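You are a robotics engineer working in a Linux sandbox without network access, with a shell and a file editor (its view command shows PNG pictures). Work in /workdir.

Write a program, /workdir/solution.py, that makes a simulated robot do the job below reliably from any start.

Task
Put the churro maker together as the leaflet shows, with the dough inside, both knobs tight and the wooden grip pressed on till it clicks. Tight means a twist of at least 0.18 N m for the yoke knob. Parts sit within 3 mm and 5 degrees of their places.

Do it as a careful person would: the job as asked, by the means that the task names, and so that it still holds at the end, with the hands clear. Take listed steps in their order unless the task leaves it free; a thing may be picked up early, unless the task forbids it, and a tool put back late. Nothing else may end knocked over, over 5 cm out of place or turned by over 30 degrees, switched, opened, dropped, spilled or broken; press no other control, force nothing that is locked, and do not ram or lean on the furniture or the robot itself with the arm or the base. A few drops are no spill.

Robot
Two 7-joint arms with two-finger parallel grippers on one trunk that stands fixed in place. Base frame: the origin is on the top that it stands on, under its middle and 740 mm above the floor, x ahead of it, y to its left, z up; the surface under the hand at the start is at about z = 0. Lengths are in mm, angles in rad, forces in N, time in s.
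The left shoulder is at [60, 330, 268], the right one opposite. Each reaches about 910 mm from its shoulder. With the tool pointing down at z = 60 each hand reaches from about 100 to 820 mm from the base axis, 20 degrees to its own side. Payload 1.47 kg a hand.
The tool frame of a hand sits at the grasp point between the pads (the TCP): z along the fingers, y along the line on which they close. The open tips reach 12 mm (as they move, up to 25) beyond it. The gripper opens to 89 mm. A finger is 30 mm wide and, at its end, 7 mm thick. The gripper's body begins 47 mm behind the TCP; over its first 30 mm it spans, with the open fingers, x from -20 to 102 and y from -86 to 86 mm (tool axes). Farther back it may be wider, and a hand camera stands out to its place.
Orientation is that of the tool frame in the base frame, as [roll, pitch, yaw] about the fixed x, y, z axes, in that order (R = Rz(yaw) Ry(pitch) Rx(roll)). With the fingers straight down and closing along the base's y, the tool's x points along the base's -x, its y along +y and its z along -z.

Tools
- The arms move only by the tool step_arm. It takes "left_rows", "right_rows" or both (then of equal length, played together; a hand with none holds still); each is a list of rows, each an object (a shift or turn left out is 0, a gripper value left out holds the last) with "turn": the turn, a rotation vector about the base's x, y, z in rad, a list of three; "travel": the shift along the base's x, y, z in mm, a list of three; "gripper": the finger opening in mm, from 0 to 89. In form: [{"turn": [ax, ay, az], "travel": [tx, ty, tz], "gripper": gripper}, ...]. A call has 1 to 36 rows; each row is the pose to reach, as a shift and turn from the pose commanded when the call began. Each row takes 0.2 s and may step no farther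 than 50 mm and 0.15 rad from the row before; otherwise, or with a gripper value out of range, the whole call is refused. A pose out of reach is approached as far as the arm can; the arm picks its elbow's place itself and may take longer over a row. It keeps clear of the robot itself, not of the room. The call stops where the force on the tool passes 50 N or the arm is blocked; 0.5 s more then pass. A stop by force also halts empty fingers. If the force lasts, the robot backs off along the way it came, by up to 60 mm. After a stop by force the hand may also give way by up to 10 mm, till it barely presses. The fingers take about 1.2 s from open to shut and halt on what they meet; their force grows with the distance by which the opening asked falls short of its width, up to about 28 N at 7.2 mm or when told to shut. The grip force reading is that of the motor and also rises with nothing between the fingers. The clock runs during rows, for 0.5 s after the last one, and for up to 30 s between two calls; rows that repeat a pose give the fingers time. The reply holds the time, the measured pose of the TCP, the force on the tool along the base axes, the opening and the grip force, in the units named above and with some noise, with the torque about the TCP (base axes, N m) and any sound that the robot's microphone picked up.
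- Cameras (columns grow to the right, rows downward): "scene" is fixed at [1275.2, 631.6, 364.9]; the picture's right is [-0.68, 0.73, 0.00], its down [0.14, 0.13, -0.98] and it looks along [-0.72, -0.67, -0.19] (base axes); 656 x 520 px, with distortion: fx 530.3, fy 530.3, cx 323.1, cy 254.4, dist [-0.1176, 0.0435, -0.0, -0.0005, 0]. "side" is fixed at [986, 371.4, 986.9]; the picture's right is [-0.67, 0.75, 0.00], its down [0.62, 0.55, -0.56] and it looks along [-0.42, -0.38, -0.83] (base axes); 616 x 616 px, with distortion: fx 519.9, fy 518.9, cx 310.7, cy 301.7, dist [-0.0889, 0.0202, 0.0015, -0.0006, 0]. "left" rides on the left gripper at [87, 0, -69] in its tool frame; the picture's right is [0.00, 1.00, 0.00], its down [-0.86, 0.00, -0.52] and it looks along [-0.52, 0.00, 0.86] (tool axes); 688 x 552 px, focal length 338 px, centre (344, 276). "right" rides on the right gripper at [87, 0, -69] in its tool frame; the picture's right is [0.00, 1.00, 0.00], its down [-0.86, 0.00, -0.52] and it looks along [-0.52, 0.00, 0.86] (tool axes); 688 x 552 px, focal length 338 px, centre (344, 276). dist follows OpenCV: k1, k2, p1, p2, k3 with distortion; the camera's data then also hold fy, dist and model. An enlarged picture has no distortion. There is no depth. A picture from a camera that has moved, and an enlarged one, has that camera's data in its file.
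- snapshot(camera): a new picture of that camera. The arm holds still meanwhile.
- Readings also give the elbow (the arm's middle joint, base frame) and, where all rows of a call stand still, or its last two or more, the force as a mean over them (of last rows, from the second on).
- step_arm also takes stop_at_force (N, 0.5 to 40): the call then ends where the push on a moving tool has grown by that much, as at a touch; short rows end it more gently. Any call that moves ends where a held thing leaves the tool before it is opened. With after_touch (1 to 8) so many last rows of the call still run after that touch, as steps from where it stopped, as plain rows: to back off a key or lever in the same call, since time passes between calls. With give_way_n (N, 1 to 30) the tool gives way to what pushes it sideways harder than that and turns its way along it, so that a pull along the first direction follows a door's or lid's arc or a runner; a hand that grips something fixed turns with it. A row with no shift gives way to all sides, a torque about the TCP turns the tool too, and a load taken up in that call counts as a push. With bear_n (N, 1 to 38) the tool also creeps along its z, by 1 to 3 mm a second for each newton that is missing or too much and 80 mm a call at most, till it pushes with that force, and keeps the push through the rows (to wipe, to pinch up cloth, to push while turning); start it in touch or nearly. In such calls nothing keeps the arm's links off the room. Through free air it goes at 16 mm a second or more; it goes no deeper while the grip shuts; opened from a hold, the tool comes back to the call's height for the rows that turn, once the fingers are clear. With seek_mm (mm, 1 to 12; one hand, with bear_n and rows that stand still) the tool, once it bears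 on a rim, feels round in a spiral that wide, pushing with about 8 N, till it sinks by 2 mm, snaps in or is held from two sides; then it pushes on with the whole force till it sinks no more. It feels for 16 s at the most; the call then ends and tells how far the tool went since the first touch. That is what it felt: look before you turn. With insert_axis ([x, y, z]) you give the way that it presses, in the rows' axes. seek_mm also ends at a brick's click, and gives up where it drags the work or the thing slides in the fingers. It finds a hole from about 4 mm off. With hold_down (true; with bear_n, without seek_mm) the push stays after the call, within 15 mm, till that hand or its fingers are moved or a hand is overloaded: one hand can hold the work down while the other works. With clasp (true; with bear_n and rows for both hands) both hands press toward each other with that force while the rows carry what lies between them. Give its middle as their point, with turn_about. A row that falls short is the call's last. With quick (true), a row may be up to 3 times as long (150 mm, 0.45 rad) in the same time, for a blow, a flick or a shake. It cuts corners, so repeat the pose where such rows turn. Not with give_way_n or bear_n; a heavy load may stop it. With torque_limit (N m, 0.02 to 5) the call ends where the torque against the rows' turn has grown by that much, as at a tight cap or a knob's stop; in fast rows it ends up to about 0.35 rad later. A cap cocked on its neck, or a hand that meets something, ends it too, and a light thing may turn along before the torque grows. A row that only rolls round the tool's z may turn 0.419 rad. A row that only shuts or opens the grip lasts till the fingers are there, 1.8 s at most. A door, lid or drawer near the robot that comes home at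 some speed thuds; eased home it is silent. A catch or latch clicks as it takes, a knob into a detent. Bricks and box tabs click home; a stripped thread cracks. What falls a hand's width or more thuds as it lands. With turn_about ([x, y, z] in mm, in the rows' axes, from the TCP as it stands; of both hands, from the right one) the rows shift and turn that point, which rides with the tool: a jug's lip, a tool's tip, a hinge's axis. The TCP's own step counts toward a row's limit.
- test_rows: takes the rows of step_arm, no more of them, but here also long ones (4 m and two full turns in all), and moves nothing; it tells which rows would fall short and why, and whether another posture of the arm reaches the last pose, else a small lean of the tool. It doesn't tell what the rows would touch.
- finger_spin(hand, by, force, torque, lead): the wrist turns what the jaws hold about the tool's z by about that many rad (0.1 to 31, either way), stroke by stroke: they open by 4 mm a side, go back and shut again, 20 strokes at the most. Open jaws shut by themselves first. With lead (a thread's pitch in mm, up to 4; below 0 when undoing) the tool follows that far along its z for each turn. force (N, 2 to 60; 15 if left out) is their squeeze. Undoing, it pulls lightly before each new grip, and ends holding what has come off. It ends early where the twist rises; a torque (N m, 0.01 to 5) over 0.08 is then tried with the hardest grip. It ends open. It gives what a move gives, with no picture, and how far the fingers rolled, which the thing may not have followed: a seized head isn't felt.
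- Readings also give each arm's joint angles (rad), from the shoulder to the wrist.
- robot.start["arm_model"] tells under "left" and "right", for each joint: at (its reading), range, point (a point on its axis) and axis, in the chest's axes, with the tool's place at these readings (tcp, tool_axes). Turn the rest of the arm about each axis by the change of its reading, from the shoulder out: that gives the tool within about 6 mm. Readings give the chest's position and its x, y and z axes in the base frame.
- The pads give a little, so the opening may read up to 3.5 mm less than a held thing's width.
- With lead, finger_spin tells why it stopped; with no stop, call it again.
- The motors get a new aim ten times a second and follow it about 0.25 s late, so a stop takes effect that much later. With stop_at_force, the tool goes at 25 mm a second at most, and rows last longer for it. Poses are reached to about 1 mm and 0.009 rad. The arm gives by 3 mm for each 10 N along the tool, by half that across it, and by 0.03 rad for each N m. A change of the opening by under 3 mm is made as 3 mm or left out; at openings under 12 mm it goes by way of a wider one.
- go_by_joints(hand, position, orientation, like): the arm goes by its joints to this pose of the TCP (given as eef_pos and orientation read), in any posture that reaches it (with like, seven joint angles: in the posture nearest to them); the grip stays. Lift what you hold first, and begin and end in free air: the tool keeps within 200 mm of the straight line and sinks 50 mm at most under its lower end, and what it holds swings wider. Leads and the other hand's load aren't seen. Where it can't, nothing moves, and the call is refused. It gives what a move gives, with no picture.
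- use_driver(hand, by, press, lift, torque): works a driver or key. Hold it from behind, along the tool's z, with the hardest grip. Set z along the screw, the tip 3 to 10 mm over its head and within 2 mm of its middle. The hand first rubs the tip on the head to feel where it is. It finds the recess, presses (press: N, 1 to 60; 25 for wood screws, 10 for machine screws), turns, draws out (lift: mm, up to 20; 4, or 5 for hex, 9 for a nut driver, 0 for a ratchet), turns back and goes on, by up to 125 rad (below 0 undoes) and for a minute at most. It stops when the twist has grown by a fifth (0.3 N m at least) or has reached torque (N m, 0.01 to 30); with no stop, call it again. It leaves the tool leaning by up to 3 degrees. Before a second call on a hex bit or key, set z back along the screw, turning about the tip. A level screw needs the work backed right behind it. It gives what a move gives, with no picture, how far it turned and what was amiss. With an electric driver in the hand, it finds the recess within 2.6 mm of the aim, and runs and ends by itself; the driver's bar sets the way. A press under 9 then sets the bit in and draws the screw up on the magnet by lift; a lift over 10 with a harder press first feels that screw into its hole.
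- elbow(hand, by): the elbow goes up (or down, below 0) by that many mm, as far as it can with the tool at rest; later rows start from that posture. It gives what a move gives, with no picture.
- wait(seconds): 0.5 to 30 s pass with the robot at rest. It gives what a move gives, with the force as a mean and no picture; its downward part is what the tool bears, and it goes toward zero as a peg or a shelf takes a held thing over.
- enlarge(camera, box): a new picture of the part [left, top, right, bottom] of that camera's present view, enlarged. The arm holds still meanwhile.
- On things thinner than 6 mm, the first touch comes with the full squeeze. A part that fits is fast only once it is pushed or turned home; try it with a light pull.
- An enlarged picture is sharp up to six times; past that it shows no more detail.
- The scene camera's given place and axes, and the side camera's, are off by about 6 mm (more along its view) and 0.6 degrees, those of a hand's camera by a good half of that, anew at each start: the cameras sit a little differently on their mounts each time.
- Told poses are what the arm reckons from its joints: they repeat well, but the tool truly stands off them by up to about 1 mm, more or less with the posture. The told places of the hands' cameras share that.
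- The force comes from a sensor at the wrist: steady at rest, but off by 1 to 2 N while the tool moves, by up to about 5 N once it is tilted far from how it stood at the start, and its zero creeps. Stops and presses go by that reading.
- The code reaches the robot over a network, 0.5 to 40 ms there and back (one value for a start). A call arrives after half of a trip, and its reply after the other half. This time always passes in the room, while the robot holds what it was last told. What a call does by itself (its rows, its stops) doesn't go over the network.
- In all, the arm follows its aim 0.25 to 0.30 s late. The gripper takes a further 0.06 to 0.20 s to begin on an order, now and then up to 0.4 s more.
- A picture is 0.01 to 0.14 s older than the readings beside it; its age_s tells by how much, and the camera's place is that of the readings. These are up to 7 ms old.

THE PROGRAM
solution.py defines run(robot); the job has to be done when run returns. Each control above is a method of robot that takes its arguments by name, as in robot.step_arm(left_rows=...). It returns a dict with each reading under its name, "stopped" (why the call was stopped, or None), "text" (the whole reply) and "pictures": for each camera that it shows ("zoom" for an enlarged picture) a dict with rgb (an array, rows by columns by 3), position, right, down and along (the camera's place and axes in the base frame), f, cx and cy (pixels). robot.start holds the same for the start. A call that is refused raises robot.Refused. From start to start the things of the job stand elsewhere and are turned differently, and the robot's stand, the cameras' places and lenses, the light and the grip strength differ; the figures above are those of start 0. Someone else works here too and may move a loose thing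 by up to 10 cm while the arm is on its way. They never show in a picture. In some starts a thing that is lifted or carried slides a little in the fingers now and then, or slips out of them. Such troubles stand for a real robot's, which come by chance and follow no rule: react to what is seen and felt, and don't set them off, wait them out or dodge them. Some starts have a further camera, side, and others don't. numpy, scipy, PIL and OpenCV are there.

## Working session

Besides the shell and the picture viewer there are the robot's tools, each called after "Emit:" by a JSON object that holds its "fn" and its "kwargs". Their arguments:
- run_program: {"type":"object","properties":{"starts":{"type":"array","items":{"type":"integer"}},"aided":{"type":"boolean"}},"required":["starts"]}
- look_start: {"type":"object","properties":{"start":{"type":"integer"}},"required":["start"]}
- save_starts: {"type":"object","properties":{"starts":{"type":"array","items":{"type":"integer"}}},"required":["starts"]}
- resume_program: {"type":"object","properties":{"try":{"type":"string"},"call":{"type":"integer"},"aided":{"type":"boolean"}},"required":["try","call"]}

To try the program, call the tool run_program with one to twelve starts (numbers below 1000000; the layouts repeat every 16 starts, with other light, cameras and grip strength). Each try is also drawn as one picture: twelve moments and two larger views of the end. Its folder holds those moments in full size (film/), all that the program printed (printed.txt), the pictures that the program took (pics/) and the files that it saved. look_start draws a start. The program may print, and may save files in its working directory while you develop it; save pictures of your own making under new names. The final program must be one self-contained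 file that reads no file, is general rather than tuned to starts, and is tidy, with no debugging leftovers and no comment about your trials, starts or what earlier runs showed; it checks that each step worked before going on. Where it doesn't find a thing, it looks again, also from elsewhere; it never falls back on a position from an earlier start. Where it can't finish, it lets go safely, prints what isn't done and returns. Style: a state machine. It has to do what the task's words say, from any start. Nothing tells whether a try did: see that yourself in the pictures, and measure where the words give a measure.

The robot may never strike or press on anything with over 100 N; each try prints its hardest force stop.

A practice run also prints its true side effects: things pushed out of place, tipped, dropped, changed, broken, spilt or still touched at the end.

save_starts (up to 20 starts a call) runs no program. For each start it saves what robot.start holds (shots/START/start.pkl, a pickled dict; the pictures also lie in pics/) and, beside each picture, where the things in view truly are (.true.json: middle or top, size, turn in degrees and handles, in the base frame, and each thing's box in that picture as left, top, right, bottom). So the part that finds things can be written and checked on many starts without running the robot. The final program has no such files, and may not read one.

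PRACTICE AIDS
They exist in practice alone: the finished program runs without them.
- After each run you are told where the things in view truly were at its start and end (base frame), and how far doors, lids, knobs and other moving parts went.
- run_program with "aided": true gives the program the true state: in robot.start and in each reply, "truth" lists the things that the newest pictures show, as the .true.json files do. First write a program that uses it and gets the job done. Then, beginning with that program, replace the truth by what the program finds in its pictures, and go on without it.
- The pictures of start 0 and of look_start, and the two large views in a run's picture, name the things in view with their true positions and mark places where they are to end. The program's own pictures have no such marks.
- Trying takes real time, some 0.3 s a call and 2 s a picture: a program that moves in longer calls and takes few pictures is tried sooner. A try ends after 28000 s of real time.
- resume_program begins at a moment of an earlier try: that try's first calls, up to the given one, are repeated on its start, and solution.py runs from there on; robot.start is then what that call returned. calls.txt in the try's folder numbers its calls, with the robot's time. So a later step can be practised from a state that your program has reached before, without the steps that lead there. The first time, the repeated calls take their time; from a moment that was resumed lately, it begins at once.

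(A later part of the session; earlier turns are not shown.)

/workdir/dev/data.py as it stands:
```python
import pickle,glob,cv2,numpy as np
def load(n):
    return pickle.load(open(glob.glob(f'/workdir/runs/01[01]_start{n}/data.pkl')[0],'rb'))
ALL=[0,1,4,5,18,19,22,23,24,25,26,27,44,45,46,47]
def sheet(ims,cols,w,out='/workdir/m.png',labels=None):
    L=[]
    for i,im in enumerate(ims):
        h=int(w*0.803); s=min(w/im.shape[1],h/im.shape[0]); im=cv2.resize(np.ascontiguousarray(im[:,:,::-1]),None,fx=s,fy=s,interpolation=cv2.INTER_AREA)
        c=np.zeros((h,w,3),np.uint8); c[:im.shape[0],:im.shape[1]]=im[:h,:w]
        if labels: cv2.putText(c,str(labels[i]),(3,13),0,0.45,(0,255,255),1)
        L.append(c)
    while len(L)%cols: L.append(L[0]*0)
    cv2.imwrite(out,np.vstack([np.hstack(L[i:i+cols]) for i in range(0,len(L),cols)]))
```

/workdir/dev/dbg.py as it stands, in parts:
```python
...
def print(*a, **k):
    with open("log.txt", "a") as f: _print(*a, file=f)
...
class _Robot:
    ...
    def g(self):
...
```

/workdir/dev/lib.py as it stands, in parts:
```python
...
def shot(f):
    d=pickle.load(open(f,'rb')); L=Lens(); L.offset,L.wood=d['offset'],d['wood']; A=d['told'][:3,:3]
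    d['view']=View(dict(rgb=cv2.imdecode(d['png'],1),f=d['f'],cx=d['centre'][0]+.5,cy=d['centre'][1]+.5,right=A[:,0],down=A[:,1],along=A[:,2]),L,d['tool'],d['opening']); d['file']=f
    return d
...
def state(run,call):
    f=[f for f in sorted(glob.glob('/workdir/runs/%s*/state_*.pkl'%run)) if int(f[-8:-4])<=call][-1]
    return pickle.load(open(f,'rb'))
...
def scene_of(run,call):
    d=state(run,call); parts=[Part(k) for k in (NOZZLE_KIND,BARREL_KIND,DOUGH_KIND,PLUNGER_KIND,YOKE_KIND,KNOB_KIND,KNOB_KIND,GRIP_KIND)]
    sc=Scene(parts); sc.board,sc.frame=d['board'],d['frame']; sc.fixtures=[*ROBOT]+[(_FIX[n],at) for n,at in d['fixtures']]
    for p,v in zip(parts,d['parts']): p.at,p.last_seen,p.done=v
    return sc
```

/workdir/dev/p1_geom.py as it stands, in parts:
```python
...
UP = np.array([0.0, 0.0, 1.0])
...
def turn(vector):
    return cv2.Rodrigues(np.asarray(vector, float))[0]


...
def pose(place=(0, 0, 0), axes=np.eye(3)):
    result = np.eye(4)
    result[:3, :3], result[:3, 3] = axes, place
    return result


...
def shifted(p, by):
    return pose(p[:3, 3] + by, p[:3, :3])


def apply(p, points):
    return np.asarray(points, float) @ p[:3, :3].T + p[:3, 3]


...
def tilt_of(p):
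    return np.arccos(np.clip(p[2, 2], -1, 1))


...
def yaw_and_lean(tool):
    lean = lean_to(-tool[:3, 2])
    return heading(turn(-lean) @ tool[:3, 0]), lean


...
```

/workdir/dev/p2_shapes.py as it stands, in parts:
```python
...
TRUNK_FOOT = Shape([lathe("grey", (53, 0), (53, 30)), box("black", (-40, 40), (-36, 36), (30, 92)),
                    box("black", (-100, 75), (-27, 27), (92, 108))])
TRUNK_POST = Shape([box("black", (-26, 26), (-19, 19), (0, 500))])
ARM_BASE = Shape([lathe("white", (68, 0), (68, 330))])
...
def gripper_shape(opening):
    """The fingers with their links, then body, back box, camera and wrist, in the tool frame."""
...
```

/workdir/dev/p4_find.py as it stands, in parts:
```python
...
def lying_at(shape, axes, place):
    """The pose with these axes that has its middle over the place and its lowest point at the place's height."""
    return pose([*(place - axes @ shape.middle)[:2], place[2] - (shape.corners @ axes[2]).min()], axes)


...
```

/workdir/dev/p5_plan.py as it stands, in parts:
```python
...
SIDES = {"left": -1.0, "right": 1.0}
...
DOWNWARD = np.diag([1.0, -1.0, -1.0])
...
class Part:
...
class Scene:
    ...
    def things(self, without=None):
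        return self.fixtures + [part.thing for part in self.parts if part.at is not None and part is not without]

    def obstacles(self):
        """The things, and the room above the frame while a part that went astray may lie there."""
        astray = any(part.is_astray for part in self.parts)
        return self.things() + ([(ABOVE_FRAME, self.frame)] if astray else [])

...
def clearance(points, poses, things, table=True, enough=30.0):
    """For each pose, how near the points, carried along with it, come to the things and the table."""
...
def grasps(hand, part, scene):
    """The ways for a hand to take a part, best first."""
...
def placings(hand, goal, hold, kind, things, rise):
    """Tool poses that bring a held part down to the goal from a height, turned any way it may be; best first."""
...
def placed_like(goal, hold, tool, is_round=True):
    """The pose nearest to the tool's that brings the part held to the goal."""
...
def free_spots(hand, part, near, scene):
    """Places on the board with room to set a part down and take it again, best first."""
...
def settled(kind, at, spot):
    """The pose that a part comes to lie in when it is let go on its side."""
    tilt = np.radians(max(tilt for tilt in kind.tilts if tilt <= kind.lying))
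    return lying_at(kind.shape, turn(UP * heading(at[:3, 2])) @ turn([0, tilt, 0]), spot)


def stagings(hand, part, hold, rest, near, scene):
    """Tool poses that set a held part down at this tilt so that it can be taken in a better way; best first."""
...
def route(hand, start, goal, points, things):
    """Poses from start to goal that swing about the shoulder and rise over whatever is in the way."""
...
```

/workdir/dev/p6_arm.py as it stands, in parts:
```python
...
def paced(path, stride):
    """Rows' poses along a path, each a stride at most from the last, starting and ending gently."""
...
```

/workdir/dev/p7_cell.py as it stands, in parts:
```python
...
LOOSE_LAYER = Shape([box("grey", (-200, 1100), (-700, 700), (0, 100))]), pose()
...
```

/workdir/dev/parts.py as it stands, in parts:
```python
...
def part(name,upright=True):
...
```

```bash
cd /workdir/dev; grep -n -A60 "#326.*LOCATE grip" ../runs/050_start216/log.txt | cut -c1-230 | grep -v "search" | head -70
```

```text
223:[ 946.3 #326 cpu 213] LOCATE grip left [ 0.5  0.2  0.4  1.8 -0.1  1.1  0.3]
225-    at [101.9 -12.   12. ] tilt 0.0 yaw 5 
226-[ 963.3 #336 cpu 221] GRASP grip right 
227-    fit_053 grip 0.76 [103.3 -11.9  12. ] tilt 0.0 yaw 4 | in tool [ 6.7  0.4 72.7] tilt 13.9 yaw -1
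228-    #341 step_arm p [104.3, -11.4, 40.5] F [0.5, -0.1, 0.2] T [0.02, 0.06, 0.0] w 62.0 sq 0.1 []
229-    cost 97 hold [ 5.6  0.  27.9] tilt 14.2 yaw 0 w 45.2 sq 27.7 F [ 0.4 -0.4  0.3]
230-[ 977.0 #342 cpu 221] LIFT grip right 
231-[ 978.4 #343 cpu 221] SET_DOWN grip right 
232-    fit_054 grip 0.71 [103.5 -11.2  42.7] tilt 0.1 yaw 3 | in tool [ 5.6  0.1 27.6] tilt 14.2 yaw 0
233-    fit_055 grip 0.73 [101.1 -11.2  41.5] tilt 0.5 yaw 3 | in tool [ 3.6 -0.  29.3] tilt 13.6 yaw -0
234-SET_DOWN: there is no room to set the grip down
235-[ 978.4 #344 cpu 230] RECOVER grip right [ 0.3 -0.2  1.   2.7  0.6  0.8  0.8]
236-    #346 step_arm p [104.7, -11.6, 101.1] F [0.1, 0.0, -0.2] T [0.01, 0.02, -0.01] w 45.2 sq 27.5 []
237-[ 990.4 #346 cpu 230] SET_DOWN grip right 
238-    fit_056 grip 0.71 [103.4 -11.6  73. ] tilt 0.1 yaw 3 | in tool [ 5.6 -0.  27.6] tilt 14.2 yaw 0
239-    fit_057 grip 0.71 [101.3 -11.8  71.9] tilt 0.5 yaw 3 | in tool [ 3.8  0.  29.1] tilt 13.6 yaw 0
240-    #349 step_arm p [200.5, -52.8, 166.8] F [0.4, 0.0, -0.2] T [-0.01, 0.06, -0.01] w 11.2 sq 1.7 ['heard: thud', 'stopped in row 8 (right hand): the held thing left the tool; the commanded pose is now the measured one']
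241-SET_DOWN: stopped in row 8 (right hand): the held thing left the tool; the commanded pose is now the measured one
242-[ 993.2 #349 cpu 231] RECOVER grip right [ 0.3 -0.4  0.7  2.5  0.3  1.2  0.1]
243-[1002.2 #353 cpu 231] NEXT_PART grip right 
244-[1002.2 #353 cpu 231] LOCATE grip right [-0.5 -0.7 -0.2  2.4 -0.1  1.5  0.2]
247-    at [ 89.5 -62.2  45. ] tilt 0.0 yaw 172 
248-[1023.6 #367 cpu 240] GRASP grip right 
249-    fit_058 grip 0.87 [ 89.5 -62.3  45. ] tilt 0.0 yaw 170 | in tool [ 8.9  0.1 49.6] tilt 56.1 yaw 41
250-    #372 step_arm p [96.3, -60.3, 39.5] F [0.9, -0.4, -0.1] T [0.02, 0.1, -0.08] w 61.6 sq 0.0 []
251-    cost 252 hold [8.4 0.  3. ] tilt 56.0 yaw -180 w 45.6 sq 27.2 F [ 0.6 -0.3  0.2]
252-[1039.8 #373 cpu 241] LIFT grip right 
253-[1041.1 #374 cpu 241] SET_DOWN grip right 
254-    fit_059 grip 0.91 [ 89.5 -62.4  74.1] tilt 0.1 yaw 16 | in tool [ 8.4 -0.2  2.9] tilt 56.0 yaw 180
255-    fit_060 grip 0.92 [ 89.5 -62.5  74.9] tilt 0.2 yaw 16 | in tool [ 9.1 -0.2  2.5] tilt 55.8 yaw 180
256-SET_DOWN: there is no room to set the grip down
257-[1041.1 #375 cpu 246] RECOVER grip right [ 0.6  0.3  0.3  2.4  0.5  1.3 -2.8]
258-    #377 step_arm p [96.3, -60.8, 99.4] F [0.3, -0.3, -0.7] T [0.0, 0.08, -0.04] w 45.2 sq 27.1 []
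259-[1049.8 #377 cpu 246] SET_DOWN grip right 
260-    fit_061 grip 0.92 [ 89.6 -63.  104.8] tilt 0.0 yaw 16 | in tool [ 8.4 -0.3  2.9] tilt 56.0 yaw 180
261-    fit_062 grip 0.93 [ 89.5 -63.1 105.6] tilt 0.1 yaw 16 | in tool [ 9.1 -0.3  2.4] tilt 55.9 yaw 180
262-    test: right hand would fall short: row 14, 15, 16, 17, 18, 19, 20 (row 14: joint 2, 7 at its end (1 is at the shoulder); short by 4.0 mm and 1.274 rad; another postur
263-    test: right hand would fall short: row 13, 14, 15, 16, 17, 18 (row 13: joint 2, 7 at its end (1 is at the shoulder); short by 4.0 mm and 1.292 rad; another posture of
264-    fit_063 grip 0.92 [ 266.9 -117.5   62.8] tilt 84.1 yaw 91 | in tool [ 8.4 -0.3  2.7] tilt 56.0 yaw 180
265-    fit_064 grip 0.91 [ 266.8 -116.8   62.7] tilt 83.9 yaw 90 | in tool [ 9.  -0.4  2.4] tilt 56.1 yaw 180
266-    #385 step_arm p [266.9, -122.1, 40.5] F [0.4, 0.2, 0.4] T [-0.07, 0.04, -0.01] w 45.2 sq 27.2 []
267-[1063.8 #387 cpu 247] NEXT_PART grip right 
268-[1063.8 #387 cpu 247] LOCATE grip right [ 0.7  0.3  0.4  2.3 -0.4  1.3 -0.2]
271-    at [ 266.5 -110.8   21.1] tilt 57.4 yaw -99 
272-[1101.6 #408 cpu 259] GRASP grip right 
273-    fit_065 grip 0.88 [ 266.2 -111.1   21.1] tilt 57.4 yaw -98 | in tool [16.3 -0.2 74. ] tilt 44.7 yaw 154
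274-    #413 step_arm p [267.3, -134.0, 47.8] F [0.7, -0.2, 0.2] T [0.01, 0.09, 0.02] w 62.0 sq 0.0 []
275-    cost 116 hold [15.6  0.  32.3] tilt 44.7 yaw 0 w 45.6 sq 27.3 F [ 0.2  0.1 -0.1]
276-[1116.5 #414 cpu 260] LIFT grip right 
277-[1117.9 #415 cpu 260] SET_DOWN grip right 
278-    fit_066 grip 0.80 [ 265.6 -111.5   51.2] tilt 57.3 yaw 49 | in tool [15.6 -0.1 32.1] tilt 44.7 yaw 0
279-    fit_067 grip 0.85 [ 266.1 -110.9   52.8] tilt 56.7 yaw 50 | in tool [16.6 -0.2 30.6] tilt 44.0 yaw 0
280-    fit_068 grip 0.85 [310.7 -48.6  41.2] tilt 0.3 yaw 160 | in tool [16.6 -0.2 31. ] tilt 44.0 yaw 0
281-    fit_069 grip 0.85 [310.4 -48.5  41.2] tilt 0.2 yaw 160 | in tool [16.8 -0.1 30.7] tilt 44.0 yaw 0
282-    #421 step_arm p [301.9, -45.1, 46.4] F [0.3, 0.2, 0.2] T [-0.06, 0.0, -0.03] w 45.6 sq 27.6 ['stopped in row 8 (right hand): the force on the tool changed by as much as was asked; the commanded pose now l']
283-[1131.5 #423 cpu 261] NEXT_PART grip right 
```

```bash
cd /workdir/dev; cat p3_vision.py | head -280
```

```text
# ---------------------------------------------------------------- seeing edges

CAMERA_PLACE = np.array([87.0, 0.0, -68.6])
CAMERA_AXES = np.array([[0, 1, 0], [-0.8554, 0, -0.518], [-0.518, 0, 0.8554]]).T
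WIDE_SIZE, WIDE_FOCAL = np.array([688, 552]), 338.0


class Lens:
    """What has been learnt of a hand's camera: how it sits off its told place, and its colour cast."""

    def __init__(self):
        self.offset = np.eye(4)
        self.wood = None


class View:
    """A hand camera's picture, with the place of the camera and of the fingers in it."""

    def __init__(self, picture, lens, tool, opening):
        self.rgb, self.lens, self.tool, self.opening = picture["rgb"], lens, tool, opening
        self.focal, self.centre = picture["f"], np.array([picture["cx"], picture["cy"]]) - 0.5
        axes = np.column_stack([picture["right"], picture["down"], picture["along"]])
        self.told = pose(apply(tool, CAMERA_PLACE), Rotation.from_matrix(axes).as_matrix())
        self.size = np.array(self.rgb.shape[1::-1])
        self.last_row = int(min(self.size[1], self.centre[1] + 0.73 * self.focal))  # the gripper's body is below it
        self.fingers = Shape(gripper_shape(round(opening)).blocks[:12]), tool
        self.is_wide = self.focal < 1.15 * WIDE_FOCAL
        smooth = cv2.GaussianBlur(self.rgb.astype(np.float32), (0, 0), 0.8 if self.focal < 700 else 1.3)
        self.log = np.log(smooth + 12)
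        self.shade = self.log @ EDGE_CHANNELS.T
        self.matches = {}

    @property
    def camera(self):
        return self.told @ self.lens.offset

    def project(self, points, camera=None):
        camera = self.camera if camera is None else camera
        local = (points - camera[:3, 3]) @ camera[:3, :3]
        return self.centre + self.focal * local[..., :2] / np.maximum(local[..., 2:], 5.0)

    def scale(self, points):
        """Pixels per mm at these points."""
        return self.focal / np.maximum((points - self.told[:3, 3]) @ self.told[:3, 2], 5.0)

    def on_level(self, pixels, height):
        """Where the sight lines through the pixels meet a level plane."""
        flat = (np.asarray(pixels, float) - self.centre) / self.focal
        rays = np.concatenate([flat, np.ones_like(flat[..., :1])], -1) @ self.camera[:3, :3].T
        eye = self.camera[:3, 3]
        return eye + rays * (height - eye[2]) / np.minimum(rays[..., 2:], -0.05)

    def shows(self, pixels, margin=3):
        return np.all((pixels >= margin) & (pixels <= [self.size[0] - margin, self.last_row - margin]), axis=-1)

    def learn_wood(self):
        """Takes the board's wood in this picture as the measure for all colours."""
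        light, red, yellow = np.moveaxis(self.log @ TINT_CHANNELS.T, -1, 0)
        wooden = (light > np.median(light) - 0.3) & (0.08 < red) & (red < 0.36) & (0.22 < yellow) & (yellow < 0.52)
        self.lens.wood = np.median(self.log[wooden] if wooden.any() else self.log.reshape(-1, 3), axis=0)

    def match(self, colour):
        """How much each pixel looks like the colour, from 0 to 1."""
        if colour not in COLOURS:
            return np.ones(self.rgb.shape[:2], np.float32)
        if colour not in self.matches:
            low, high = np.array(COLOURS[colour], np.float32).T
            tint = (self.log - self.lens.wood) @ TINT_CHANNELS.T
            off = (tint - np.clip(tint, low, high)) / TINT_SPREAD
            self.matches[colour] = 1 / (1 + np.einsum("ijk,ijk->ij", off, off) ** 2)
        return self.matches[colour]

    @cached_property
    def edge_maps(self):
        """For each of eight directions of the normal, how clear an edge runs through or beside each pixel."""
        dx, dy = (cv2.Sobel(self.shade, cv2.CV_32F, *order, scale=0.25) for order in ((1, 0), (0, 1)))
        xx, xy, yy = (np.einsum("ijk,ijk->ij", a, b) for a, b in ((dx, dx), (dx, dy), (dy, dy)))
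        maps = []
        for angle in np.arange(8) * np.pi / 4:
            power = np.maximum(float(np.cos(angle)) * (xx - yy) + float(2 * np.sin(angle)) * xy - 0.6 * (xx + yy), 0)
            maps.append(cv2.GaussianBlur(cv2.dilate(power / (power + 0.4 * CLEAR_EDGE ** 2), None), (3, 3), 0))
        return np.array(maps)


# A colour is a range of brightness, of red over green and of green over blue, as logarithms against the wood.
TINT_CHANNELS = np.array([[1 / 3, 1 / 3, 1 / 3], [1, -1, 0], [0, 1, -1]], np.float32)
TINT_SPREAD = np.array([0.12, 0.04, 0.05], np.float32)
COLOURS = {
    "wood": ((-0.7, 0.3), (-0.05, 0.06), (-0.06, 0.1)),
    "red": ((-1.5, 0.2), (0.24, 1.0), (-0.35, 0.06)),
    "brown": ((-1.5, -0.15), (0.15, 0.42), (-0.19, 0.13)),
    "brass": ((-1.7, 0.4), (-0.03, 0.42), (0.28, 1.2)),
    "white": ((-0.2, 0.8), (-0.19, -0.11), (-0.33, -0.23)),
    "cream": ((-1.5, 0.7), (-0.15, 0.05), (-0.16, 0.12)),
    "black": ((-2.5, -0.3), (-0.19, 0.02), (-0.35, -0.1)),
}
# Brightness counts less than hue, since shadows have edges too.
EDGE_CHANNELS = np.array([[1 / 3, 1 / 3, 1 / 3], [2.5, -2.5, 0], [1.0, 1.0, -2.0]], np.float32)
CLEAR_EDGE = 0.09


def sample(image, pixels):
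    grid = pixels.reshape(len(pixels), -1, 2).astype(np.float32)
    values = cv2.remap(image, grid[..., 0], grid[..., 1], cv2.INTER_LINEAR, borderMode=cv2.BORDER_REPLICATE)
    return values.reshape(pixels.shape[:-1] + image.shape[2:])


def hull_of(pixels):
    return cv2.convexHull(pixels.astype(np.float32), returnPoints=False)[:, 0]


def silhouette(view, block, at):
    """The polygon that a block takes up in a view; None if it lies behind the camera."""
    points, lens_from_base = apply(at, block.corners), inverse(view.camera)
    if apply(lens_from_base, points)[:, 2].min() < 15:
        points = apply(at, block.skin)
        points = points[apply(lens_from_base, points)[:, 2] > 15]
    pixels = view.project(points)
    return pixels[hull_of(pixels)] if len(pixels) > 2 else None


def inside(polygon, pixels, margin=0.0):
    """Which pixels lie within a convex polygon, by at least the margin."""
    sides = np.roll(polygon, -1, 0) - polygon
    normals = unit(sides[:, ::-1] * [1, -1])
    normals *= np.sign(np.sum(normals * (polygon - polygon.mean(0))))
    return (pixels @ normals.T - np.sum(normals * polygon, 1)).max(1) < -margin


def covered(view, points, pixels, shape, at, skip=None):
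    """Which of the points the shape hides from the camera."""
    local, eye = apply(inverse(at), points), apply(inverse(at), view.camera[:3, 3])
    sight = unit(eye - local)
    hidden = np.zeros(len(points), bool)
    if not (np.linalg.norm(np.cross(shape.middle - eye, sight), axis=1) < shape.radius + 3).any():
        return hidden
    nearer = local + 0.5 * sight
    for block in shape.blocks:
        if block is not skip:
            gap = block.distance(local)
            behind = (block.distance(nearer) < gap) | (gap < -0.2)
            polygon = silhouette(view, block, at) if behind.any() else None
            if polygon is not None:
                hidden |= behind & inside(polygon, pixels, -1.5)
    if shape.mouth is not None and eye[2] > shape.height:
        hidden &= ~(inside(view.project(apply(at, shape.mouth)), pixels, 2) & (shape.distance(local) < 0))
    return hidden


def in_sight(view, points, others):
    """Which of the points lie in the picture with none of the other shapes before them."""
    pixels = view.project(points)
    seen = view.shows(pixels) & ((points - view.told[:3, 3]) @ view.told[:3, 2] > 20)
    for other, other_at in others:
        if seen.any():
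            seen[seen] = ~covered(view, points[seen], pixels[seen], other, other_at)
    return seen


def outline(view, shape, at, spacing, others=()):
    """Points on the edges that the view should show of a shape, and the edges' normals in the picture."""
    eye = apply(inverse(at), view.camera[:3, 3])
    loops = [(block, block.corners[hull_of(view.project(apply(at, block.corners)))], None) for block in shape.blocks]
    for rim in shape.rims:
        if unit(eye - rim.loop.mean(0))[2] * rim.facing > 0.15:
            owner = min(shape.blocks, key=lambda block: block.distance(rim.loop[0]))
            loops.append((owner, rim.loop, rim.mouth))
    found_points, found_normals = [], []
    for owner, loop, mouth in loops:
        ends = apply(at, np.vstack([loop, loop[:1]]))
        sides = np.diff(ends, axis=0)
        run = np.concatenate([[0], np.cumsum(np.linalg.norm(sides, axis=1))])
        count = max(12, int(run[-1] / spacing))
        marks = (np.arange(count) + 0.5) * run[-1] / count
        side = np.searchsorted(run, marks) - 1
        tangents = unit(sides[side])
        points = ends[side] + tangents * (marks - run[side])[:, None]
        pixels = view.project(points)
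        along = view.project(points + 0.1 * tangents) - pixels
        seen = np.linalg.norm(along, axis=1) > 0.025 * view.scale(points)
        if mouth is not None:
            seen &= inside(view.project(apply(at, mouth)), pixels, 2)
        if len(shape.blocks) > 1:
            seen &= ~covered(view, points, pixels, shape, at, owner)
        found_points.append(points[seen])
        found_normals.append(unit(along[seen])[:, ::-1] * [1, -1])
    points, normals = np.vstack(found_points), np.vstack(found_normals)
    seen = in_sight(view, points, others)
    return points[seen], normals[seen]


def find_edges(view, pixels, normals, reach):
    """How far along each normal the best edge within reach lies, in pixels, and how clear it is (0 to 1)."""
    step = max(0.5, reach / 14)
    span = max(2, int(round((1.0 if view.focal < 700 else 1.8) / step)))
    count = int(np.ceil(reach / step)) + 1
    marks = np.arange(-count - span, count + span + 1) * step
    lines = pixels[:, None] + marks[:, None] * normals[:, None]
    across = normals[:, None, ::-1] * [1, -1] * max(1.0, step)
    profile = sum(sample(view.shade, lines + k * across) for k in (-1.5, 0, 1.5)) / 3
    jump = np.linalg.norm(profile[:, 2 * span:] - profile[:, :-2 * span], axis=2)
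    before, here, after = jump[:, :-2], jump[:, 1:-1], jump[:, 2:]
    marks = marks[span + 1:-span - 1]
    clear = np.where((here >= before) & (here > after), here ** 2 / (here ** 2 + CLEAR_EDGE ** 2), 0)
    best = np.argmax(clear * np.sqrt(here) * np.exp(-1.5 * (marks / reach) ** 2), axis=1)
    rows = np.arange(len(pixels))
    a, b, c = before[rows, best], here[rows, best], after[rows, best]
    fine = np.clip((a - c) / np.minimum(2 * (a - 2 * b + c), -1e-6), -0.5, 0.5)
    return marks[best] + fine * step, clear[rows, best]


def nudged(at, change, about):
    """The pose shifted by change[:3] and turned by change[3:] about a point."""
    axes = turn(change[3:])
    return pose(about + change[:3] + axes @ (at[:3, 3] - about), axes @ at[:3, :3])


# How far a pose may be off in each shift and turn.
ASKEW = np.array([30, 30, 4, 0.15, 0.15, 0.5])
LEVEL = np.array([30, 30, 1e-3, 1e-5, 1e-5, 0.5])
SEATED = np.array([5, 5, 1e-3, 1e-5, 1e-5, 0.01])
CAUGHT = np.array([5, 5, 4, 0.05, 0.05, 0.01])


def fit(shape, at, views, freedom=LEVEL, reaches=(4, 2.5, 1.5, 0.8, 0.5), others=(), lens=None, axes=np.eye(3)):
    """Moves a shape till its edges lie on those in the views; gives its pose and the share of edges found.

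    The freedom holds along the given axes. Given the views' lens, it finds the camera's offset too.
    """
    freedom = np.concatenate([freedom, [4, 4, 5, 0.008, 0.008, 0.005] if lens else []])
    basis = np.eye(len(freedom))
    basis[:6, :6] = np.kron(np.eye(2), axes)
    stiffness = basis @ np.diag(freedom ** -2.0) @ basis.T
    spacing = shape.radius / 16
    moved, share = np.zeros(len(freedom)), 0.0
    for reach in reaches:
        about = apply(at, shape.middle)
        slopes, misses, clears, sharps, widths = [], [], [], [], []
        for view in views:
            points, normals = outline(view, shape, at, spacing, [view.fingers, *others])
            if len(points) < 8:
                continue
            scale = view.scale(points)
            window = max(reach * np.median(scale), 1.6)
            offsets, clear = find_edges(view, view.project(points), normals, window)
            local = apply(inverse(view.camera), points)
            push = np.column_stack([normals, -np.sum(normals * local[:, :2], 1) / local[:, 2]])
            way = push @ view.camera[:3, :3].T
            slope = [way, np.cross(points - about, way)] + ([-push, -np.cross(local, push)] if lens else [])
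            slopes.append(np.hstack(slope))
            misses.append(offsets / scale)
            clears.append(clear)
            sharps.append(np.minimum(scale / 3, 1))
            widths.append(window / scale)
        if not slopes:
            return at, 0.0
        slope, miss, clear, sharp, width = map(np.concatenate, (slopes, misses, clears, sharps, widths))
        change = np.zeros(len(freedom))
        for _ in range(5):
            trust = clear * sharp / (1 + ((miss - slope @ change) / (0.3 * width)) ** 2) ** 2 / (0.6 * width) ** 2
            change = np.linalg.solve(slope.T @ (trust[:, None] * slope) + stiffness,
                                     slope.T @ (trust * miss) - stiffness @ moved)
        moved += change
        at = nudged(at, change[:6], about)
        if lens:
            lens.offset = lens.offset @ pose(change[6:9], turn(change[9:]))
        share = np.average(clear * (np.abs(miss - slope @ change) < 0.6 * width), weights=sharp)
    return at, share
```

```bash
cd /workdir/dev; cat > t_room.py <<'EOF'
from lib import *
import sys,time
np.set_printoptions(precision=2,suppress=True,linewidth=200)
run=sys.argv[1]
for call in map(int,sys.argv[2:]):
    d=state(run,call); sc=scene_of(run,call); hand=d['hand']; part=sc.parts[d['part']]; kind=part.kind
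    hold=d['arms'][hand][4]; rest=d['rest'] or 0.0
    near=part.last_seen
    print(call,hand,kind.name,'rest',rest,'hold',hold[:3,3],np.degrees(tilt_of(hold)))
    axes = placed_like(pose(axes=turn([0, rest, 0]) if kind.is_round else np.eye(3)), hold, pose(axes=DOWNWARD), kind.is_round) @ hold
    for spot in free_spots(hand, part, near, sc)[:14]:
        goal = lying_at(kind.shape, axes[:3, :3], spot[:3, 3])
        P=list(islice(placings(hand, goal, hold, kind, sc.things(), 30), 0, 30, 3 if rest else 30))
        out=[]
        for tool in P:
            laid = Part(kind, at=settled(kind, tool @ hold, spot[:3, 3]) if rest else tool @ hold)
            out.append([None if g is None else round(g.cost) for g in (next(grasps(o,laid,sc),None) for o in SIDES)])
        print('  ',spot[:3,3],np.degrees(tilt_of(goal)).round(1),len(P),out)
EOF
python t_room.py 050_start216 343 346 374 377
```

```text
343 right grip rest 0.0 hold [ 5.59  0.   27.88] 165.79064557145526
   [250.22 -94.83  12.  ] 0.0 1 [[8, 10]]
   [230.22 -94.84  12.  ] 0.0 1 [[8, 12]]
   [ 250.23 -117.83   12.  ] 0.0 1 [[10, 12]]
   [270.21 -71.83  12.  ] 0.0 1 [[6, 7]]
   [270.22 -94.83  12.  ] 0.0 1 [[8, 9]]
   [250.21 -71.83  12.  ] 0.0 1 [[6, 9]]
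   [170.21 -71.87  12.  ] 0.0 1 [[6, 12]]
   [170.2  -48.87  12.  ] 0.0 1 [[5, 10]]
   [190.21 -71.86  12.  ] 0.0 1 [[6, 12]]
   [230.21 -71.84  12.  ] 0.0 1 [[6, 10]]
   [210.21 -71.85  12.  ] 0.0 1 [[6, 11]]
   [290.21 -71.82  12.  ] 0.0 1 [[6, 6]]
   [390.14  89.23  12.  ] 0.0 1 [[0, 7]]
   [290.2  -48.82  12.  ] 0.0 1 [[4, 4]]
346 right grip rest 0.0 hold [ 5.59  0.05 27.58] 165.79064589643525
   [250.22 -94.83  12.  ] 0.0 1 [[8, 10]]
   [230.22 -94.84  12.  ] 0.0 1 [[8, 12]]
   [ 250.23 -117.83   12.  ] 0.0 1 [[10, 12]]
   [270.21 -71.83  12.  ] 0.0 1 [[6, 7]]
   [270.22 -94.83  12.  ] 0.0 1 [[8, 9]]
   [250.21 -71.83  12.  ] 0.0 1 [[6, 9]]
   [170.21 -71.87  12.  ] 0.0 1 [[6, 12]]
   [170.2  -48.87  12.  ] 0.0 1 [[5, 10]]
   [190.21 -71.86  12.  ] 0.0 1 [[6, 12]]
   [230.21 -71.84  12.  ] 0.0 1 [[6, 10]]
   [210.21 -71.85  12.  ] 0.0 1 [[6, 11]]
   [290.21 -71.82  12.  ] 0.0 1 [[6, 6]]
   [390.14  89.23  12.  ] 0.0 1 [[0, 7]]
   [290.2  -48.82  12.  ] 0.0 1 [[4, 4]]
374 right grip rest -1.4660765716752369 hold [8.42 0.   3.  ] 55.97839171198159
   [250.22 -94.83  12.  ] 84.0 6 [[100, 106], [102, 108], [103, 101], [103, 101], [102, 117], [103, 132]]
   [230.22 -94.84  12.  ] 84.0 7 [[101, 108], [102, 108], [103, 219], [102, 111], [103, 34], [98, 102], [103, 109]]
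   [ 250.23 -117.83   12.  ] 84.0 6 [[104, 118], [105, 217], [105, 140], [105, 113], [104, 104], [97, 102]]
   [270.21 -71.83  12.  ] 84.0 5 [[99, 102], [101, 117], [101, 101], [97, 98], [100, 107]]
   [270.22 -94.83  12.  ] 84.0 6 [[99, 105], [102, 104], [102, 107], [102, 101], [58, 76], [102, 110]]
   [170.21 -71.87  12.  ] 84.0 6 [[67, 115], [103, 118], [104, 112], [100, 140], [104, 110], [103, 219]]
   [250.21 -71.83  12.  ] 84.0 5 [[100, 105], [101, 103], [99, 102], [101, 102], [100, 104]]
   [190.21 -71.86  12.  ] 84.0 6 [[102, 116], [100, 119], [102, 109], [102, 108], [101, 105], [104, 220]]
   [170.2  -48.87  12.  ] 84.0 6 [[101, 110], [109, 115], [99, 111], [111, 112], [99, 110], [100, 111]]
   [230.21 -71.84  12.  ] 84.0 5 [[102, 132], [101, 107], [101, 102], [100, 102], [101, 124]]
   [210.21 -71.85  12.  ] 84.0 5 [[102, 113], [102, 107], [101, 106], [101, 104], [101, 102]]
   [290.21 -71.82  12.  ] 84.0 6 [[100, 101], [101, 109], [97, 98], [96, 97], [100, 103], [100, 104]]
   [ 270.23 -117.83   12.  ] 84.0 6 [[103, 108], [104, 111], [101, 107], [104, 105], [104, 102], [32, 45]]
   [290.2  -48.82  12.  ] 84.0 5 [[111, 108], [132, 135], [112, 112], [100, 110], [98, 104]]
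377 right grip rest -1.4660765716752369 hold [ 8.42 -0.18  2.94] 55.97839137399959
   [250.22 -94.83  12.  ] 84.0 6 [[100, 106], [102, 108], [103, 101], [103, 101], [102, 110], [103, 132]]
   [230.22 -94.84  12.  ] 84.0 7 [[101, 108], [102, 108], [103, 219], [102, 111], [103, 34], [98, 102], [103, 109]]
   [ 250.23 -117.83   12.  ] 84.0 6 [[104, 118], [105, 217], [105, 140], [105, 113], [104, 104], [97, 102]]
   [270.21 -71.83  12.  ] 84.0 5 [[99, 102], [101, 117], [101, 101], [97, 98], [100, 107]]
   [270.22 -94.83  12.  ] 84.0 6 [[99, 105], [99, 104], [102, 107], [103, 140], [101, 106], [102, 110]]
   [170.21 -71.87  12.  ] 84.0 6 [[102, 115], [103, 118], [104, 112], [100, 140], [104, 110], [103, 219]]
   [250.21 -71.83  12.  ] 84.0 5 [[100, 105], [101, 103], [99, 102], [101, 102], [100, 110]]
   [190.21 -71.86  12.  ] 84.0 6 [[102, 116], [100, 119], [102, 115], [102, 108], [101, 105], [104, 220]]
   [170.2  -48.87  12.  ] 84.0 6 [[101, 110], [109, 115], [112, 116], [111, 112], [99, 110], [100, 111]]
   [230.21 -71.84  12.  ] 84.0 5 [[102, 132], [101, 107], [101, 102], [100, 102], [101, 124]]
   [210.21 -71.85  12.  ] 84.0 5 [[102, 113], [100, 110], [101, 106], [101, 104], [101, 102]]
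   [290.21 -71.82  12.  ] 84.0 6 [[100, 101], [101, 109], [97, 98], [96, 97], [102, 114], [100, 104]]
   [ 270.23 -117.83   12.  ] 84.0 6 [[103, 108], [104, 111], [101, 107], [104, 105], [99, 104], [104, 36]]
   [290.2  -48.82  12.  ] 84.0 5 [[111, 108], [132, 135], [112, 112], [100, 110], [98, 104]]
```

```bash
cd /workdir/dev; cat > t_route.py <<'EOF'
from lib import *
import sys,time
np.set_printoptions(precision=1,suppress=True,linewidth=200)
run=sys.argv[1]
NAMES={id(v):k for k,v in dict(FOOT=TRUNK_FOOT,POST=TRUNK_POST,BASE=ARM_BASE,**_FIX).items()} if '_FIX' in globals() else {}
import lib
NAMES={id(v):k for k,v in dict(FOOT=TRUNK_FOOT,POST=TRUNK_POST,BASE=ARM_BASE,**lib._FIX).items()}
for call in map(int,sys.argv[2:]):
    d=state(run,call); sc=scene_of(run,call); hand=d['hand']; part=sc.parts[d['part']]; kind=part.kind
    s=shot(glob.glob('/workdir/runs/%s*/shot_%04d.pkl'%(run,call+1))[0]) if glob.glob('/workdir/runs/%s*/shot_%04d.pkl'%(run,call+1)) else None
    start=s['tool']; hold=d['arms'][hand][4]; rest=d['rest'] or 0.0
    pts=np.vstack([gripper_shape(45).skin,apply(hold,kind.shape.skin)])
    print(call,'start',start[:3,3],np.degrees(yaw_and_lean(start)[0]),np.degrees(yaw_and_lean(start)[1]))
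    for tool in islice(stagings(hand,part,hold,rest,start[:3,3],sc),2):
        way=route(hand,start,shifted(tool,30*UP),pts,sc.obstacles()+[LOOSE_LAYER])
        poses=np.array([way[0],*paced(way,20.)])
        print(' goal',tool[:3,3],np.degrees(yaw_and_lean(tool)[0]))
        for p in poses:
            g=[(clearance(pts,p[None],[f],False,30.)[0],NAMES[id(f[0])]) for f in sc.fixtures]
            print('    ',p[:3,3],round(np.degrees(yaw_and_lean(p)[0])),'%.1f %s'%min(g))
        break
EOF
python t_route.py 050_start216 343 374
```

```text
343 start [104.8 -11.1  70.8] 3.0826911074370096 [-0.7 14.1  0. ]
 goal [250.9 -93.6  40.4] 59.99999999999999
     [104.8 -11.1  70.8] 3 17.1 FOOT
     [104.8 -11.1  77.5] 3 11.3 FOOT
     [104.8 -11.1  91. ] 3 5.5 FOOT
     [104.8 -11.1 110.3] 3 5.5 FOOT
     [104.8 -11.1 129.6] 3 8.3 FOOT
     [104.8 -11.1 148.9] 3 19.8 FOOT
     [111.9 -13.  160.8] 5 30.0 BASE
     [130.4 -18.6 160.8] 12 30.0 BASE
     [148.4 -25.4 160.7] 18 30.0 BASE
     [166.  -33.2 160.7] 25 30.0 BASE
     [183.1 -42.2 160.6] 31 30.0 BASE
     [199.6 -52.1 160.6] 37 30.0 BASE
     [215.5 -63.  160.5] 44 30.0 BASE
     [230.6 -75.  160.5] 51 30.0 BASE
     [245.  -87.8 160.5] 57 30.0 BASE
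     [250.9 -93.6 149.4] 60 30.0 BASE
     [250.9 -93.6 130.2] 60 30.0 BASE
     [250.9 -93.6 110.9] 60 30.0 BASE
     [250.9 -93.6  91.6] 60 30.0 BASE
     [250.9 -93.6  79.1] 60 30.0 BASE
     [250.9 -93.6  72.3] 60 30.0 BASE
     [250.9 -93.6  70.4] 60 30.0 BASE
374 start [ 96.3 -60.3  68.8] -163.92481264506694 [-15.7  53.7   0. ]
 goal [262.7 -92.6  40.4] -29.99999999999998
     [ 96.3 -60.3  68.8] -164 10.7 FOOT
     [ 96.3 -60.3  75.6] -164 5.2 FOOT
     [ 96.3 -60.3  89.3] -164 0.5 FOOT
     [ 96.3 -60.3 108.8] -164 0.5 FOOT
     [ 96.3 -60.3 128.4] -164 7.9 FOOT
     [ 96.3 -60.3 147.9] -164 16.5 FOOT
     [ 98.9 -60.  158.9] -168 26.0 FOOT
     [104.7 -59.5 158.9] -176 27.6 FOOT
     [110.6 -59.  167.4] 176 30.0 BASE
     [116.5 -58.7 174.1] 168 30.0 BASE
     [122.4 -58.5 174.1] 160 30.0 BASE
     [128.4 -58.5 174.2] 152 30.0 BASE
     [134.4 -58.5 174.2] 143 30.0 BASE
     [140.4 -58.7 174.3] 135 30.0 BASE
     [146.5 -59.1 174.4] 127 30.0 BASE
     [152.6 -59.6 174.4] 119 30.0 BASE
     [158.7 -60.2 174.5] 111 30.0 BASE
     [164.8 -60.9 174.5] 102 30.0 BASE
     [170.9 -61.8 174.6] 94 30.0 BASE
     [177.  -62.9 174.7] 86 30.0 BASE
     [183.2 -64.  174.7] 78 30.0 BASE
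     [189.3 -65.4 174.8] 70 30.0 BASE
     [195.5 -66.8 174.8] 61 30.0 BASE
     [201.6 -68.4 174.9] 53 30.0 BASE
     [207.7 -70.1 175. ] 45 30.0 BASE
     [213.8 -72.  181.7] 37 30.0 BASE
     [219.9 -74.  190.1] 28 30.0 BASE
     [226.  -76.2 190.1] 20 30.0 BASE
     [232.1 -78.5 199.2] 12 30.0 BASE
     [238.1 -81.  205.2] 4 30.0 BASE
     [244.1 -83.6 205.2] -4 30.0 BASE
     [247.6 -85.1 191.2] -9 30.0 BASE
     [250.  -86.2 171.9] -12 30.0 BASE
     [253.9 -88.1 160.4] -18 30.0 BASE
     [259.8 -91.1 160.4] -26 30.0 BASE
     [262.7 -92.6 150.5] -30 30.0 BASE
     [262.7 -92.6 131. ] -30 30.0 BASE
     [262.7 -92.6 111.5] -30 30.0 BASE
     [262.7 -92.6  91.9] -30 30.0 BASE
     [262.7 -92.6  79.2] -30 30.0 BASE
     [262.7 -92.6  72.4] -30 30.0 BASE
     [262.7 -92.6  70.4] -30 30.0 BASE
```

```bash
cd /workdir/dev; cat p4_find.py
```

```text
# ---------------------------------------------------------------- finding things

TILE = 50.0
# A tile is a square to search, with the height above the ground at which the thing may lie there.
TABLE = np.array(list(product(np.arange(50, 1001, TILE), np.arange(-375, 376, TILE), [0.0])))
PERCHES = np.array(list(product((-75, -25, 25, 75), (-25, 25), np.arange(30.0, 151, 30))))     # about the frame
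ANY_TILT = tuple(range(0, 181, 15))
FOUND, SEEN_ON_SEAT, SURE = 0.42, 0.5, 0.6      # the agreement that it takes
EXPECTED = 0.6      # the trust in the edges of a part that was just seen there; shade may change its colour


def tiles_near(point, radius):
    return TABLE[np.linalg.norm((TABLE - point)[:, :2], axis=1) < radius]


def rests(shape, tilts):
    """The axes that a shape may have as it lies about."""
    if not shape.is_round:
        return [turn(UP * angle) @ turn([np.radians(tilt), 0, 0])
                for tilt in tilts if tilt in (0, 90) for angle in np.arange(24) * np.pi / 24]
    return [turn(UP * angle) @ turn([0, np.radians(tilt), 0])
            for tilt in tilts for angle in (np.arange(12) * np.pi / 6 if tilt % 180 else [0.0])]


def colour_spots(view, shape, at):
    """For each colour of the shape, points on it that the view should show. Steel mirrors any colour."""
    spots = []
    for block in shape.blocks:
        if block.colour in COLOURS or len(shape.blocks) == 1:
            local = block.middle + 0.75 * (block.skin[::len(block.skin) // 40 + 1] - block.middle)
            points = apply(at, local)
            if len(shape.blocks) > 1:
                points = points[~covered(view, points, view.project(points), shape, at, block)]
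            spots.append((block.colour, points))
    return spots


def agreement(shape, at, views, others=(), trust=0.15):
    """How well the views bear out a shape at that pose, from 0 to 1; edges in wrong colours count with the trust."""
    total = weight = 0.0
    for view in views:
        hiders = [view.fingers, *others]
        points, normals = outline(view, shape, at, shape.radius / 16, hiders)
        if len(points) < 30:
            continue
        scale = np.median(view.scale(points))
        slack = max(1.0, 0.5 * scale)
        offsets, clear = find_edges(view, view.project(points), normals, 2 * slack)
        likeness = [np.zeros(0)]
        for colour, spots in colour_spots(view, shape, at):
            spots = spots[in_sight(view, spots, hiders)]
            if len(spots):
                likeness.append(sample(view.match(colour), view.project(spots)))
        likeness = np.concatenate(likeness)
        colours = min(1.0, trust + 1.2 * likeness.mean()) if len(likeness) > 4 else 1.0
        total += len(points) * scale * colours * np.mean(clear * np.exp(-0.5 * (offsets / slack) ** 2))
        weight += len(points) * scale
    return total / weight if weight else 0.0


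def slide(view, shape, at, ground, span=TILE / 2, unexplained=None):
    """Tries a shape at level shifts of up to span, each raised onto the ground; gives the best score and pose."""
    rise = UP * ground(apply(at, shape.middle))
    at = shifted(at, rise)
    points, normals = outline(view, shape, at, shape.radius / 9, [view.fingers])
    if len(points) < 25:
        return 0.0, at
    marks = np.linspace(-span, span, int(span * np.clip(view.scale(at[:3, 3]), 0.8, 2)) + 1)
    shifts = np.stack(np.meshgrid(marks, marks, [0.0]), -1).reshape(-1, 3) - rise
    shifts[:, 2] += ground(apply(at, shape.middle) + shifts)
    moves = shifts @ view.camera[:3, :3]

    def cells(spots):
        local = apply(inverse(view.camera), spots)[:, None] + moves
        pixels = view.centre + 0.5 + view.focal * local[..., :2] / np.maximum(local[..., 2:], 5.0)
        return tuple(np.clip(pixels[..., k], 0, view.size[k] - 1).astype(int) for k in (1, 0))

    facing = np.round(np.arctan2(normals[:, 1], normals[:, 0]) * 8 / np.pi).astype(int) % 8
    scores = view.edge_maps[(facing[:, None], *cells(points))].mean(0)
    likeness = []
    for colour, spots in colour_spots(view, shape, at):
        where = cells(spots[::2])
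        likeness.append(view.match(colour)[where] * (1 if unexplained is None else unexplained[where]))
    if sum(map(len, likeness)):
        scores *= np.minimum(1.0, 0.15 + 1.2 * np.vstack(likeness).mean(0))
    best = np.argmax(scores)
    return scores[best], shifted(at, shifts[best])


def swivel(view, shape, at):
    """The pose that agrees best with the view, of those turned a little about the vertical from this one."""
    middle = apply(at, shape.middle)
    return max((slide(view, shape, nudged(at, np.append(np.zeros(5), angle), middle), flat, 12.0)
                for angle in np.linspace(-0.28, 0.28, 9)), key=lambda guess: guess[0])[1]


def plumb(views, shape, at):
    """The pose that agrees best with all views, of those along the first one's line of sight through this one."""
    sight = unit(apply(at, shape.middle) - views[0].camera[:3, 3])
    return max((shifted(at, depth * sight) for depth in np.arange(-45, 46, 3)),
               key=lambda guess: sum(slide(view, shape, guess, flat, 3.0)[0] for view in views))


def lying_at(shape, axes, place):
    """The pose with these axes that has its middle over the place and its lowest point at the place's height."""
    return pose([*(place - axes @ shape.middle)[:2], place[2] - (shape.corners @ axes[2]).min()], axes)


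def silhouettes(view, things):
    """The pixels that the things take up; of a red block, which a part may lie on, only those that show red."""
    masks = np.zeros((2, *view.rgb.shape[:2]), np.uint8)
    for shape, at in things:
        for block in shape.blocks:
            polygon = silhouette(view, block, at)
            if polygon is not None:
                cv2.fillConvexPoly(masks[int(block.colour == "red")], polygon.astype(np.int32), 1)
    return cv2.dilate(masks[0] | masks[1] & (view.match("red") > 0.3), np.ones((5, 5))) > 0


def tiles_in(view, shape, colour, tiles, unexplained):
    """The tiles that the view shows well, with some unexplained pixels of the colour near them."""
    middles = tiles + UP * (10 + shape.middle[2] / 2)
    pixels, scale = view.project(middles), view.scale(middles)
    blobs = cv2.erode(np.uint8(unexplained & (view.match(colour) > 0.5)), np.ones((5, 5)))
    gap = sample(cv2.distanceTransform(1 - blobs, cv2.DIST_L2, 3), pixels) / scale
    return tiles[view.shows(pixels, 0) & (scale > 0.5) & (scale < 4) & (gap < 0.7 * TILE + shape.height / 5)]


def overlap(shape, at, others):
    """Whether a shape at that pose would stand inside one of the others."""
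    for other, other_at in others:
        if other.distance(apply(inverse(other_at) @ at, shape.middle)) < shape.radius:
            points = apply(inverse(other_at) @ at, shape.skin)
            in_mouth = (points[:, 2] > other.height - 30) & (other.mouth is not None)
            if np.any((other.distance(points) < -5) & ~in_mouth):
                return True
    return False


def credit(shape, at, views, others):
    """The agreement of a pose that a search came upon, cut if it is barely in sight or cannot be."""
    if overlap(shape, at, others):
        return 0.0
    points = apply(at, shape.skin[::len(shape.skin) // 60 + 1])
    exposed = max(in_sight(view, points, [view.fingers, *others]).mean() for view in views)
    return agreement(shape, at, views, others) * min(1.0, exposed / 0.65) ** 2


def fit_askew(shape, at, views, others):
    """Fits a shape that may lean on something; gives its credit, a little cut, and its pose."""
    for _ in range(2):
        at, _ = fit(shape, at, views, ASKEW, (5, 4, 3, 2, 1.5, 1), others)
    return 0.85 * credit(shape, at, views, others), at


def search(shape, colour, tilts, views, ground, others, tiles=TABLE):
    """Looks for a shape over the tiles; gives the likeliest places as (agreement, pose), best first."""
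    guesses, perched = [], tiles[:, 2].max() > BOARD.height
    for view in views[:1] if perched else views:
        if view.is_wide:
            known = [other for other in others if not perched or other[0] is shape]
            unexplained = ~silhouettes(view, [view.fingers, *known])
            guesses += [(*slide(view, shape, lying_at(shape, axes, tile), ground, TILE / 2, unexplained), view)
                        for tile in tiles_in(view, shape, colour, tiles, unexplained) for axes in rests(shape, tilts)]
    tried, found = [], []
    for score, at, view in sorted(guesses, key=lambda guess: -guess[0]):
        if score < 0.3 or len(tried) >= 16:
            break
        rivals = [old for old in tried if abs(tilt_of(old) - tilt_of(at)) < 0.05
                  and np.linalg.norm(apply(old, shape.middle) - apply(at, shape.middle)) < 10]
        if len(rivals) >= 2 or any(np.linalg.norm(turn_between(old, at)) < 0.05 for old in rivals):
            continue
        if not overlap(shape, at, others):
            tried.append(at)
            standing = at[2, 2] > 0.999
            if not (standing and shape.is_round):
                at = swivel(view, shape, at)
            if perched:
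                found.append(fit_askew(shape, plumb(views, shape, at), views, others))
            else:
                at, _ = fit(shape, at, views, LEVEL, (4, 3, 2, 1.5, 1), others)
                found.append((credit(shape, at, views, others) * (1.0 if standing else 0.92), at))
    found.sort(key=lambda item: -item[0])
    found += [fit_askew(shape, at, views, others) for score, at in found[:4] if score > 0.2 and found[0][0] < 0.75]
    return sorted(found, key=lambda item: -item[0])


def search_seat(shape, seat, lead, views, others):
    """Looks for a shape in its seat or caught up to lead above it; gives the best agreement and its pose."""
    guesses = [(aside, SEATED, 0.0) for aside in (np.zeros(3), *circle(2.5, 0, 6))]
    found = []
    for shift, freedom, doubt in guesses + [(rise * UP, CAUGHT, 0.1) for rise in np.arange(0, lead + 1, 5)]:
        at, _ = fit(shape, shifted(seat, shift), views, freedom, (2.5, 1.8, 1.2, 0.8), others)
        found.append((agreement(shape, at, views, others) - doubt - 0.003 * np.sum((at - seat)[:2, 3] ** 2), at))
    return max(found, key=lambda item: item[0])


def find_frame(views):
    """The frame's pose, looked for where the views show the most red; None if it is not there."""
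    redness = np.zeros(len(TABLE))
    for view in views:
        pixels = view.project(TABLE + 40 * UP)
        redness += sample(cv2.blur(view.match("red"), (61, 61)), pixels) * view.shows(pixels)
    found = search(FRAME, "red", (0,), views, lambda points: flat(points) + BOARD.height, ROBOT,
                   TABLE[np.argsort(-redness)[:6]])
    if not found or found[0][0] < FOUND:
        return None
    at = found[0][1]
    return pose([*at[:2, 3], BOARD.height], turn(UP * heading(at[:, 0])))


def find_board(views, frame):
    """The pose of the board that the frame stands on."""
    guesses = [slide(view, BOARD, shifted(frame, -BOARD.height * UP), flat, 80.0) for view in views]
    return fit(BOARD, max(guesses, key=lambda guess: guess[0])[1], views, LEVEL, (8, 5, 3, 2), [(FRAME, frame)])[0]


def find_leaflet(views):
    """The leaflet's pose, from the edge of its white sheet that stands on the table; None if no view shows it."""
    sheets, guesses = [], []
    for view in views:
        shown = ~silhouettes(view, [view.fingers, *ROBOT])
        shown[view.last_row:] = False
        white = cv2.morphologyEx(np.uint8((view.match("white") > 0.5) & shown), cv2.MORPH_OPEN, np.ones((3, 3)))
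        white = cv2.morphologyEx(white, cv2.MORPH_CLOSE, np.ones((7, 7)))
        sheet = np.zeros_like(white)
        for contour in cv2.findContours(white, cv2.RETR_EXTERNAL, cv2.CHAIN_APPROX_SIMPLE)[0]:
            if cv2.contourArea(contour) > 4000:
                hull = cv2.approxPolyDP(cv2.convexHull(contour), 2, True)
                cv2.fillConvexPoly(sheet, hull, 1)
                corners = view.on_level(hull[:, 0], 0.0)
                for a, b in zip(corners, np.roll(corners, -1, 0)):
                    along = (b - a) * np.sign(np.cross(b - a, corners.mean(0) - a)[2])
                    axes = turn(UP * heading(along)) @ turn([-LEAFLET_LEAN, 0, 0])
                    guesses += [pose(a + 210 * unit(b - a), axes), pose(b + 210 * unit(a - b), axes)]
        sheets.append((view, shown, sheet > 0))

    def likeness(at):
        pairs = [(silhouettes(view, [(LEAFLET, at)]) & shown, sheet & shown) for view, shown, sheet in sheets]
        return sum(np.sum(a & b) for a, b in pairs) / sum(np.sum(a | b) for a, b in pairs)

    best = max(guesses, key=likeness, default=None)
    return best if best is not None and likeness(best) > 0.5 else None


def calibrate(views, at):
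    """Finds the frame and the camera's offset from views of it with the hand turned different ways."""
    lens, found = views[0].lens, []
    ways = np.vstack([np.hstack([np.eye(2), view.tool[:2, :2]]) for view in views])
    for depth in (-16, -8, 0, 8, 16):
        lens.offset = pose(depth * UP)
        spots = [slide(view, FRAME, at, flat, 16.0)[1][:2, 3] for view in views]
        x, y, *error = np.linalg.lstsq(ways, np.concatenate(spots), rcond=None)[0]
        lens.offset = shifted(lens.offset, -views[0].told[:3, :3].T @ views[0].tool[:3, :2] @ error)
        guess = pose([x, y, at[2, 3]], at[:3, :3])
        found.append((*fit(FRAME, guess, views, LEVEL, (3, 3, 2.5, 2, 1.5, 1, 1, 0.8), lens=lens), lens.offset))
    at, share, lens.offset = max(found, key=lambda item: item[1])
    return at, share


def flat(points):
    return np.zeros(np.shape(points)[:-1])
```

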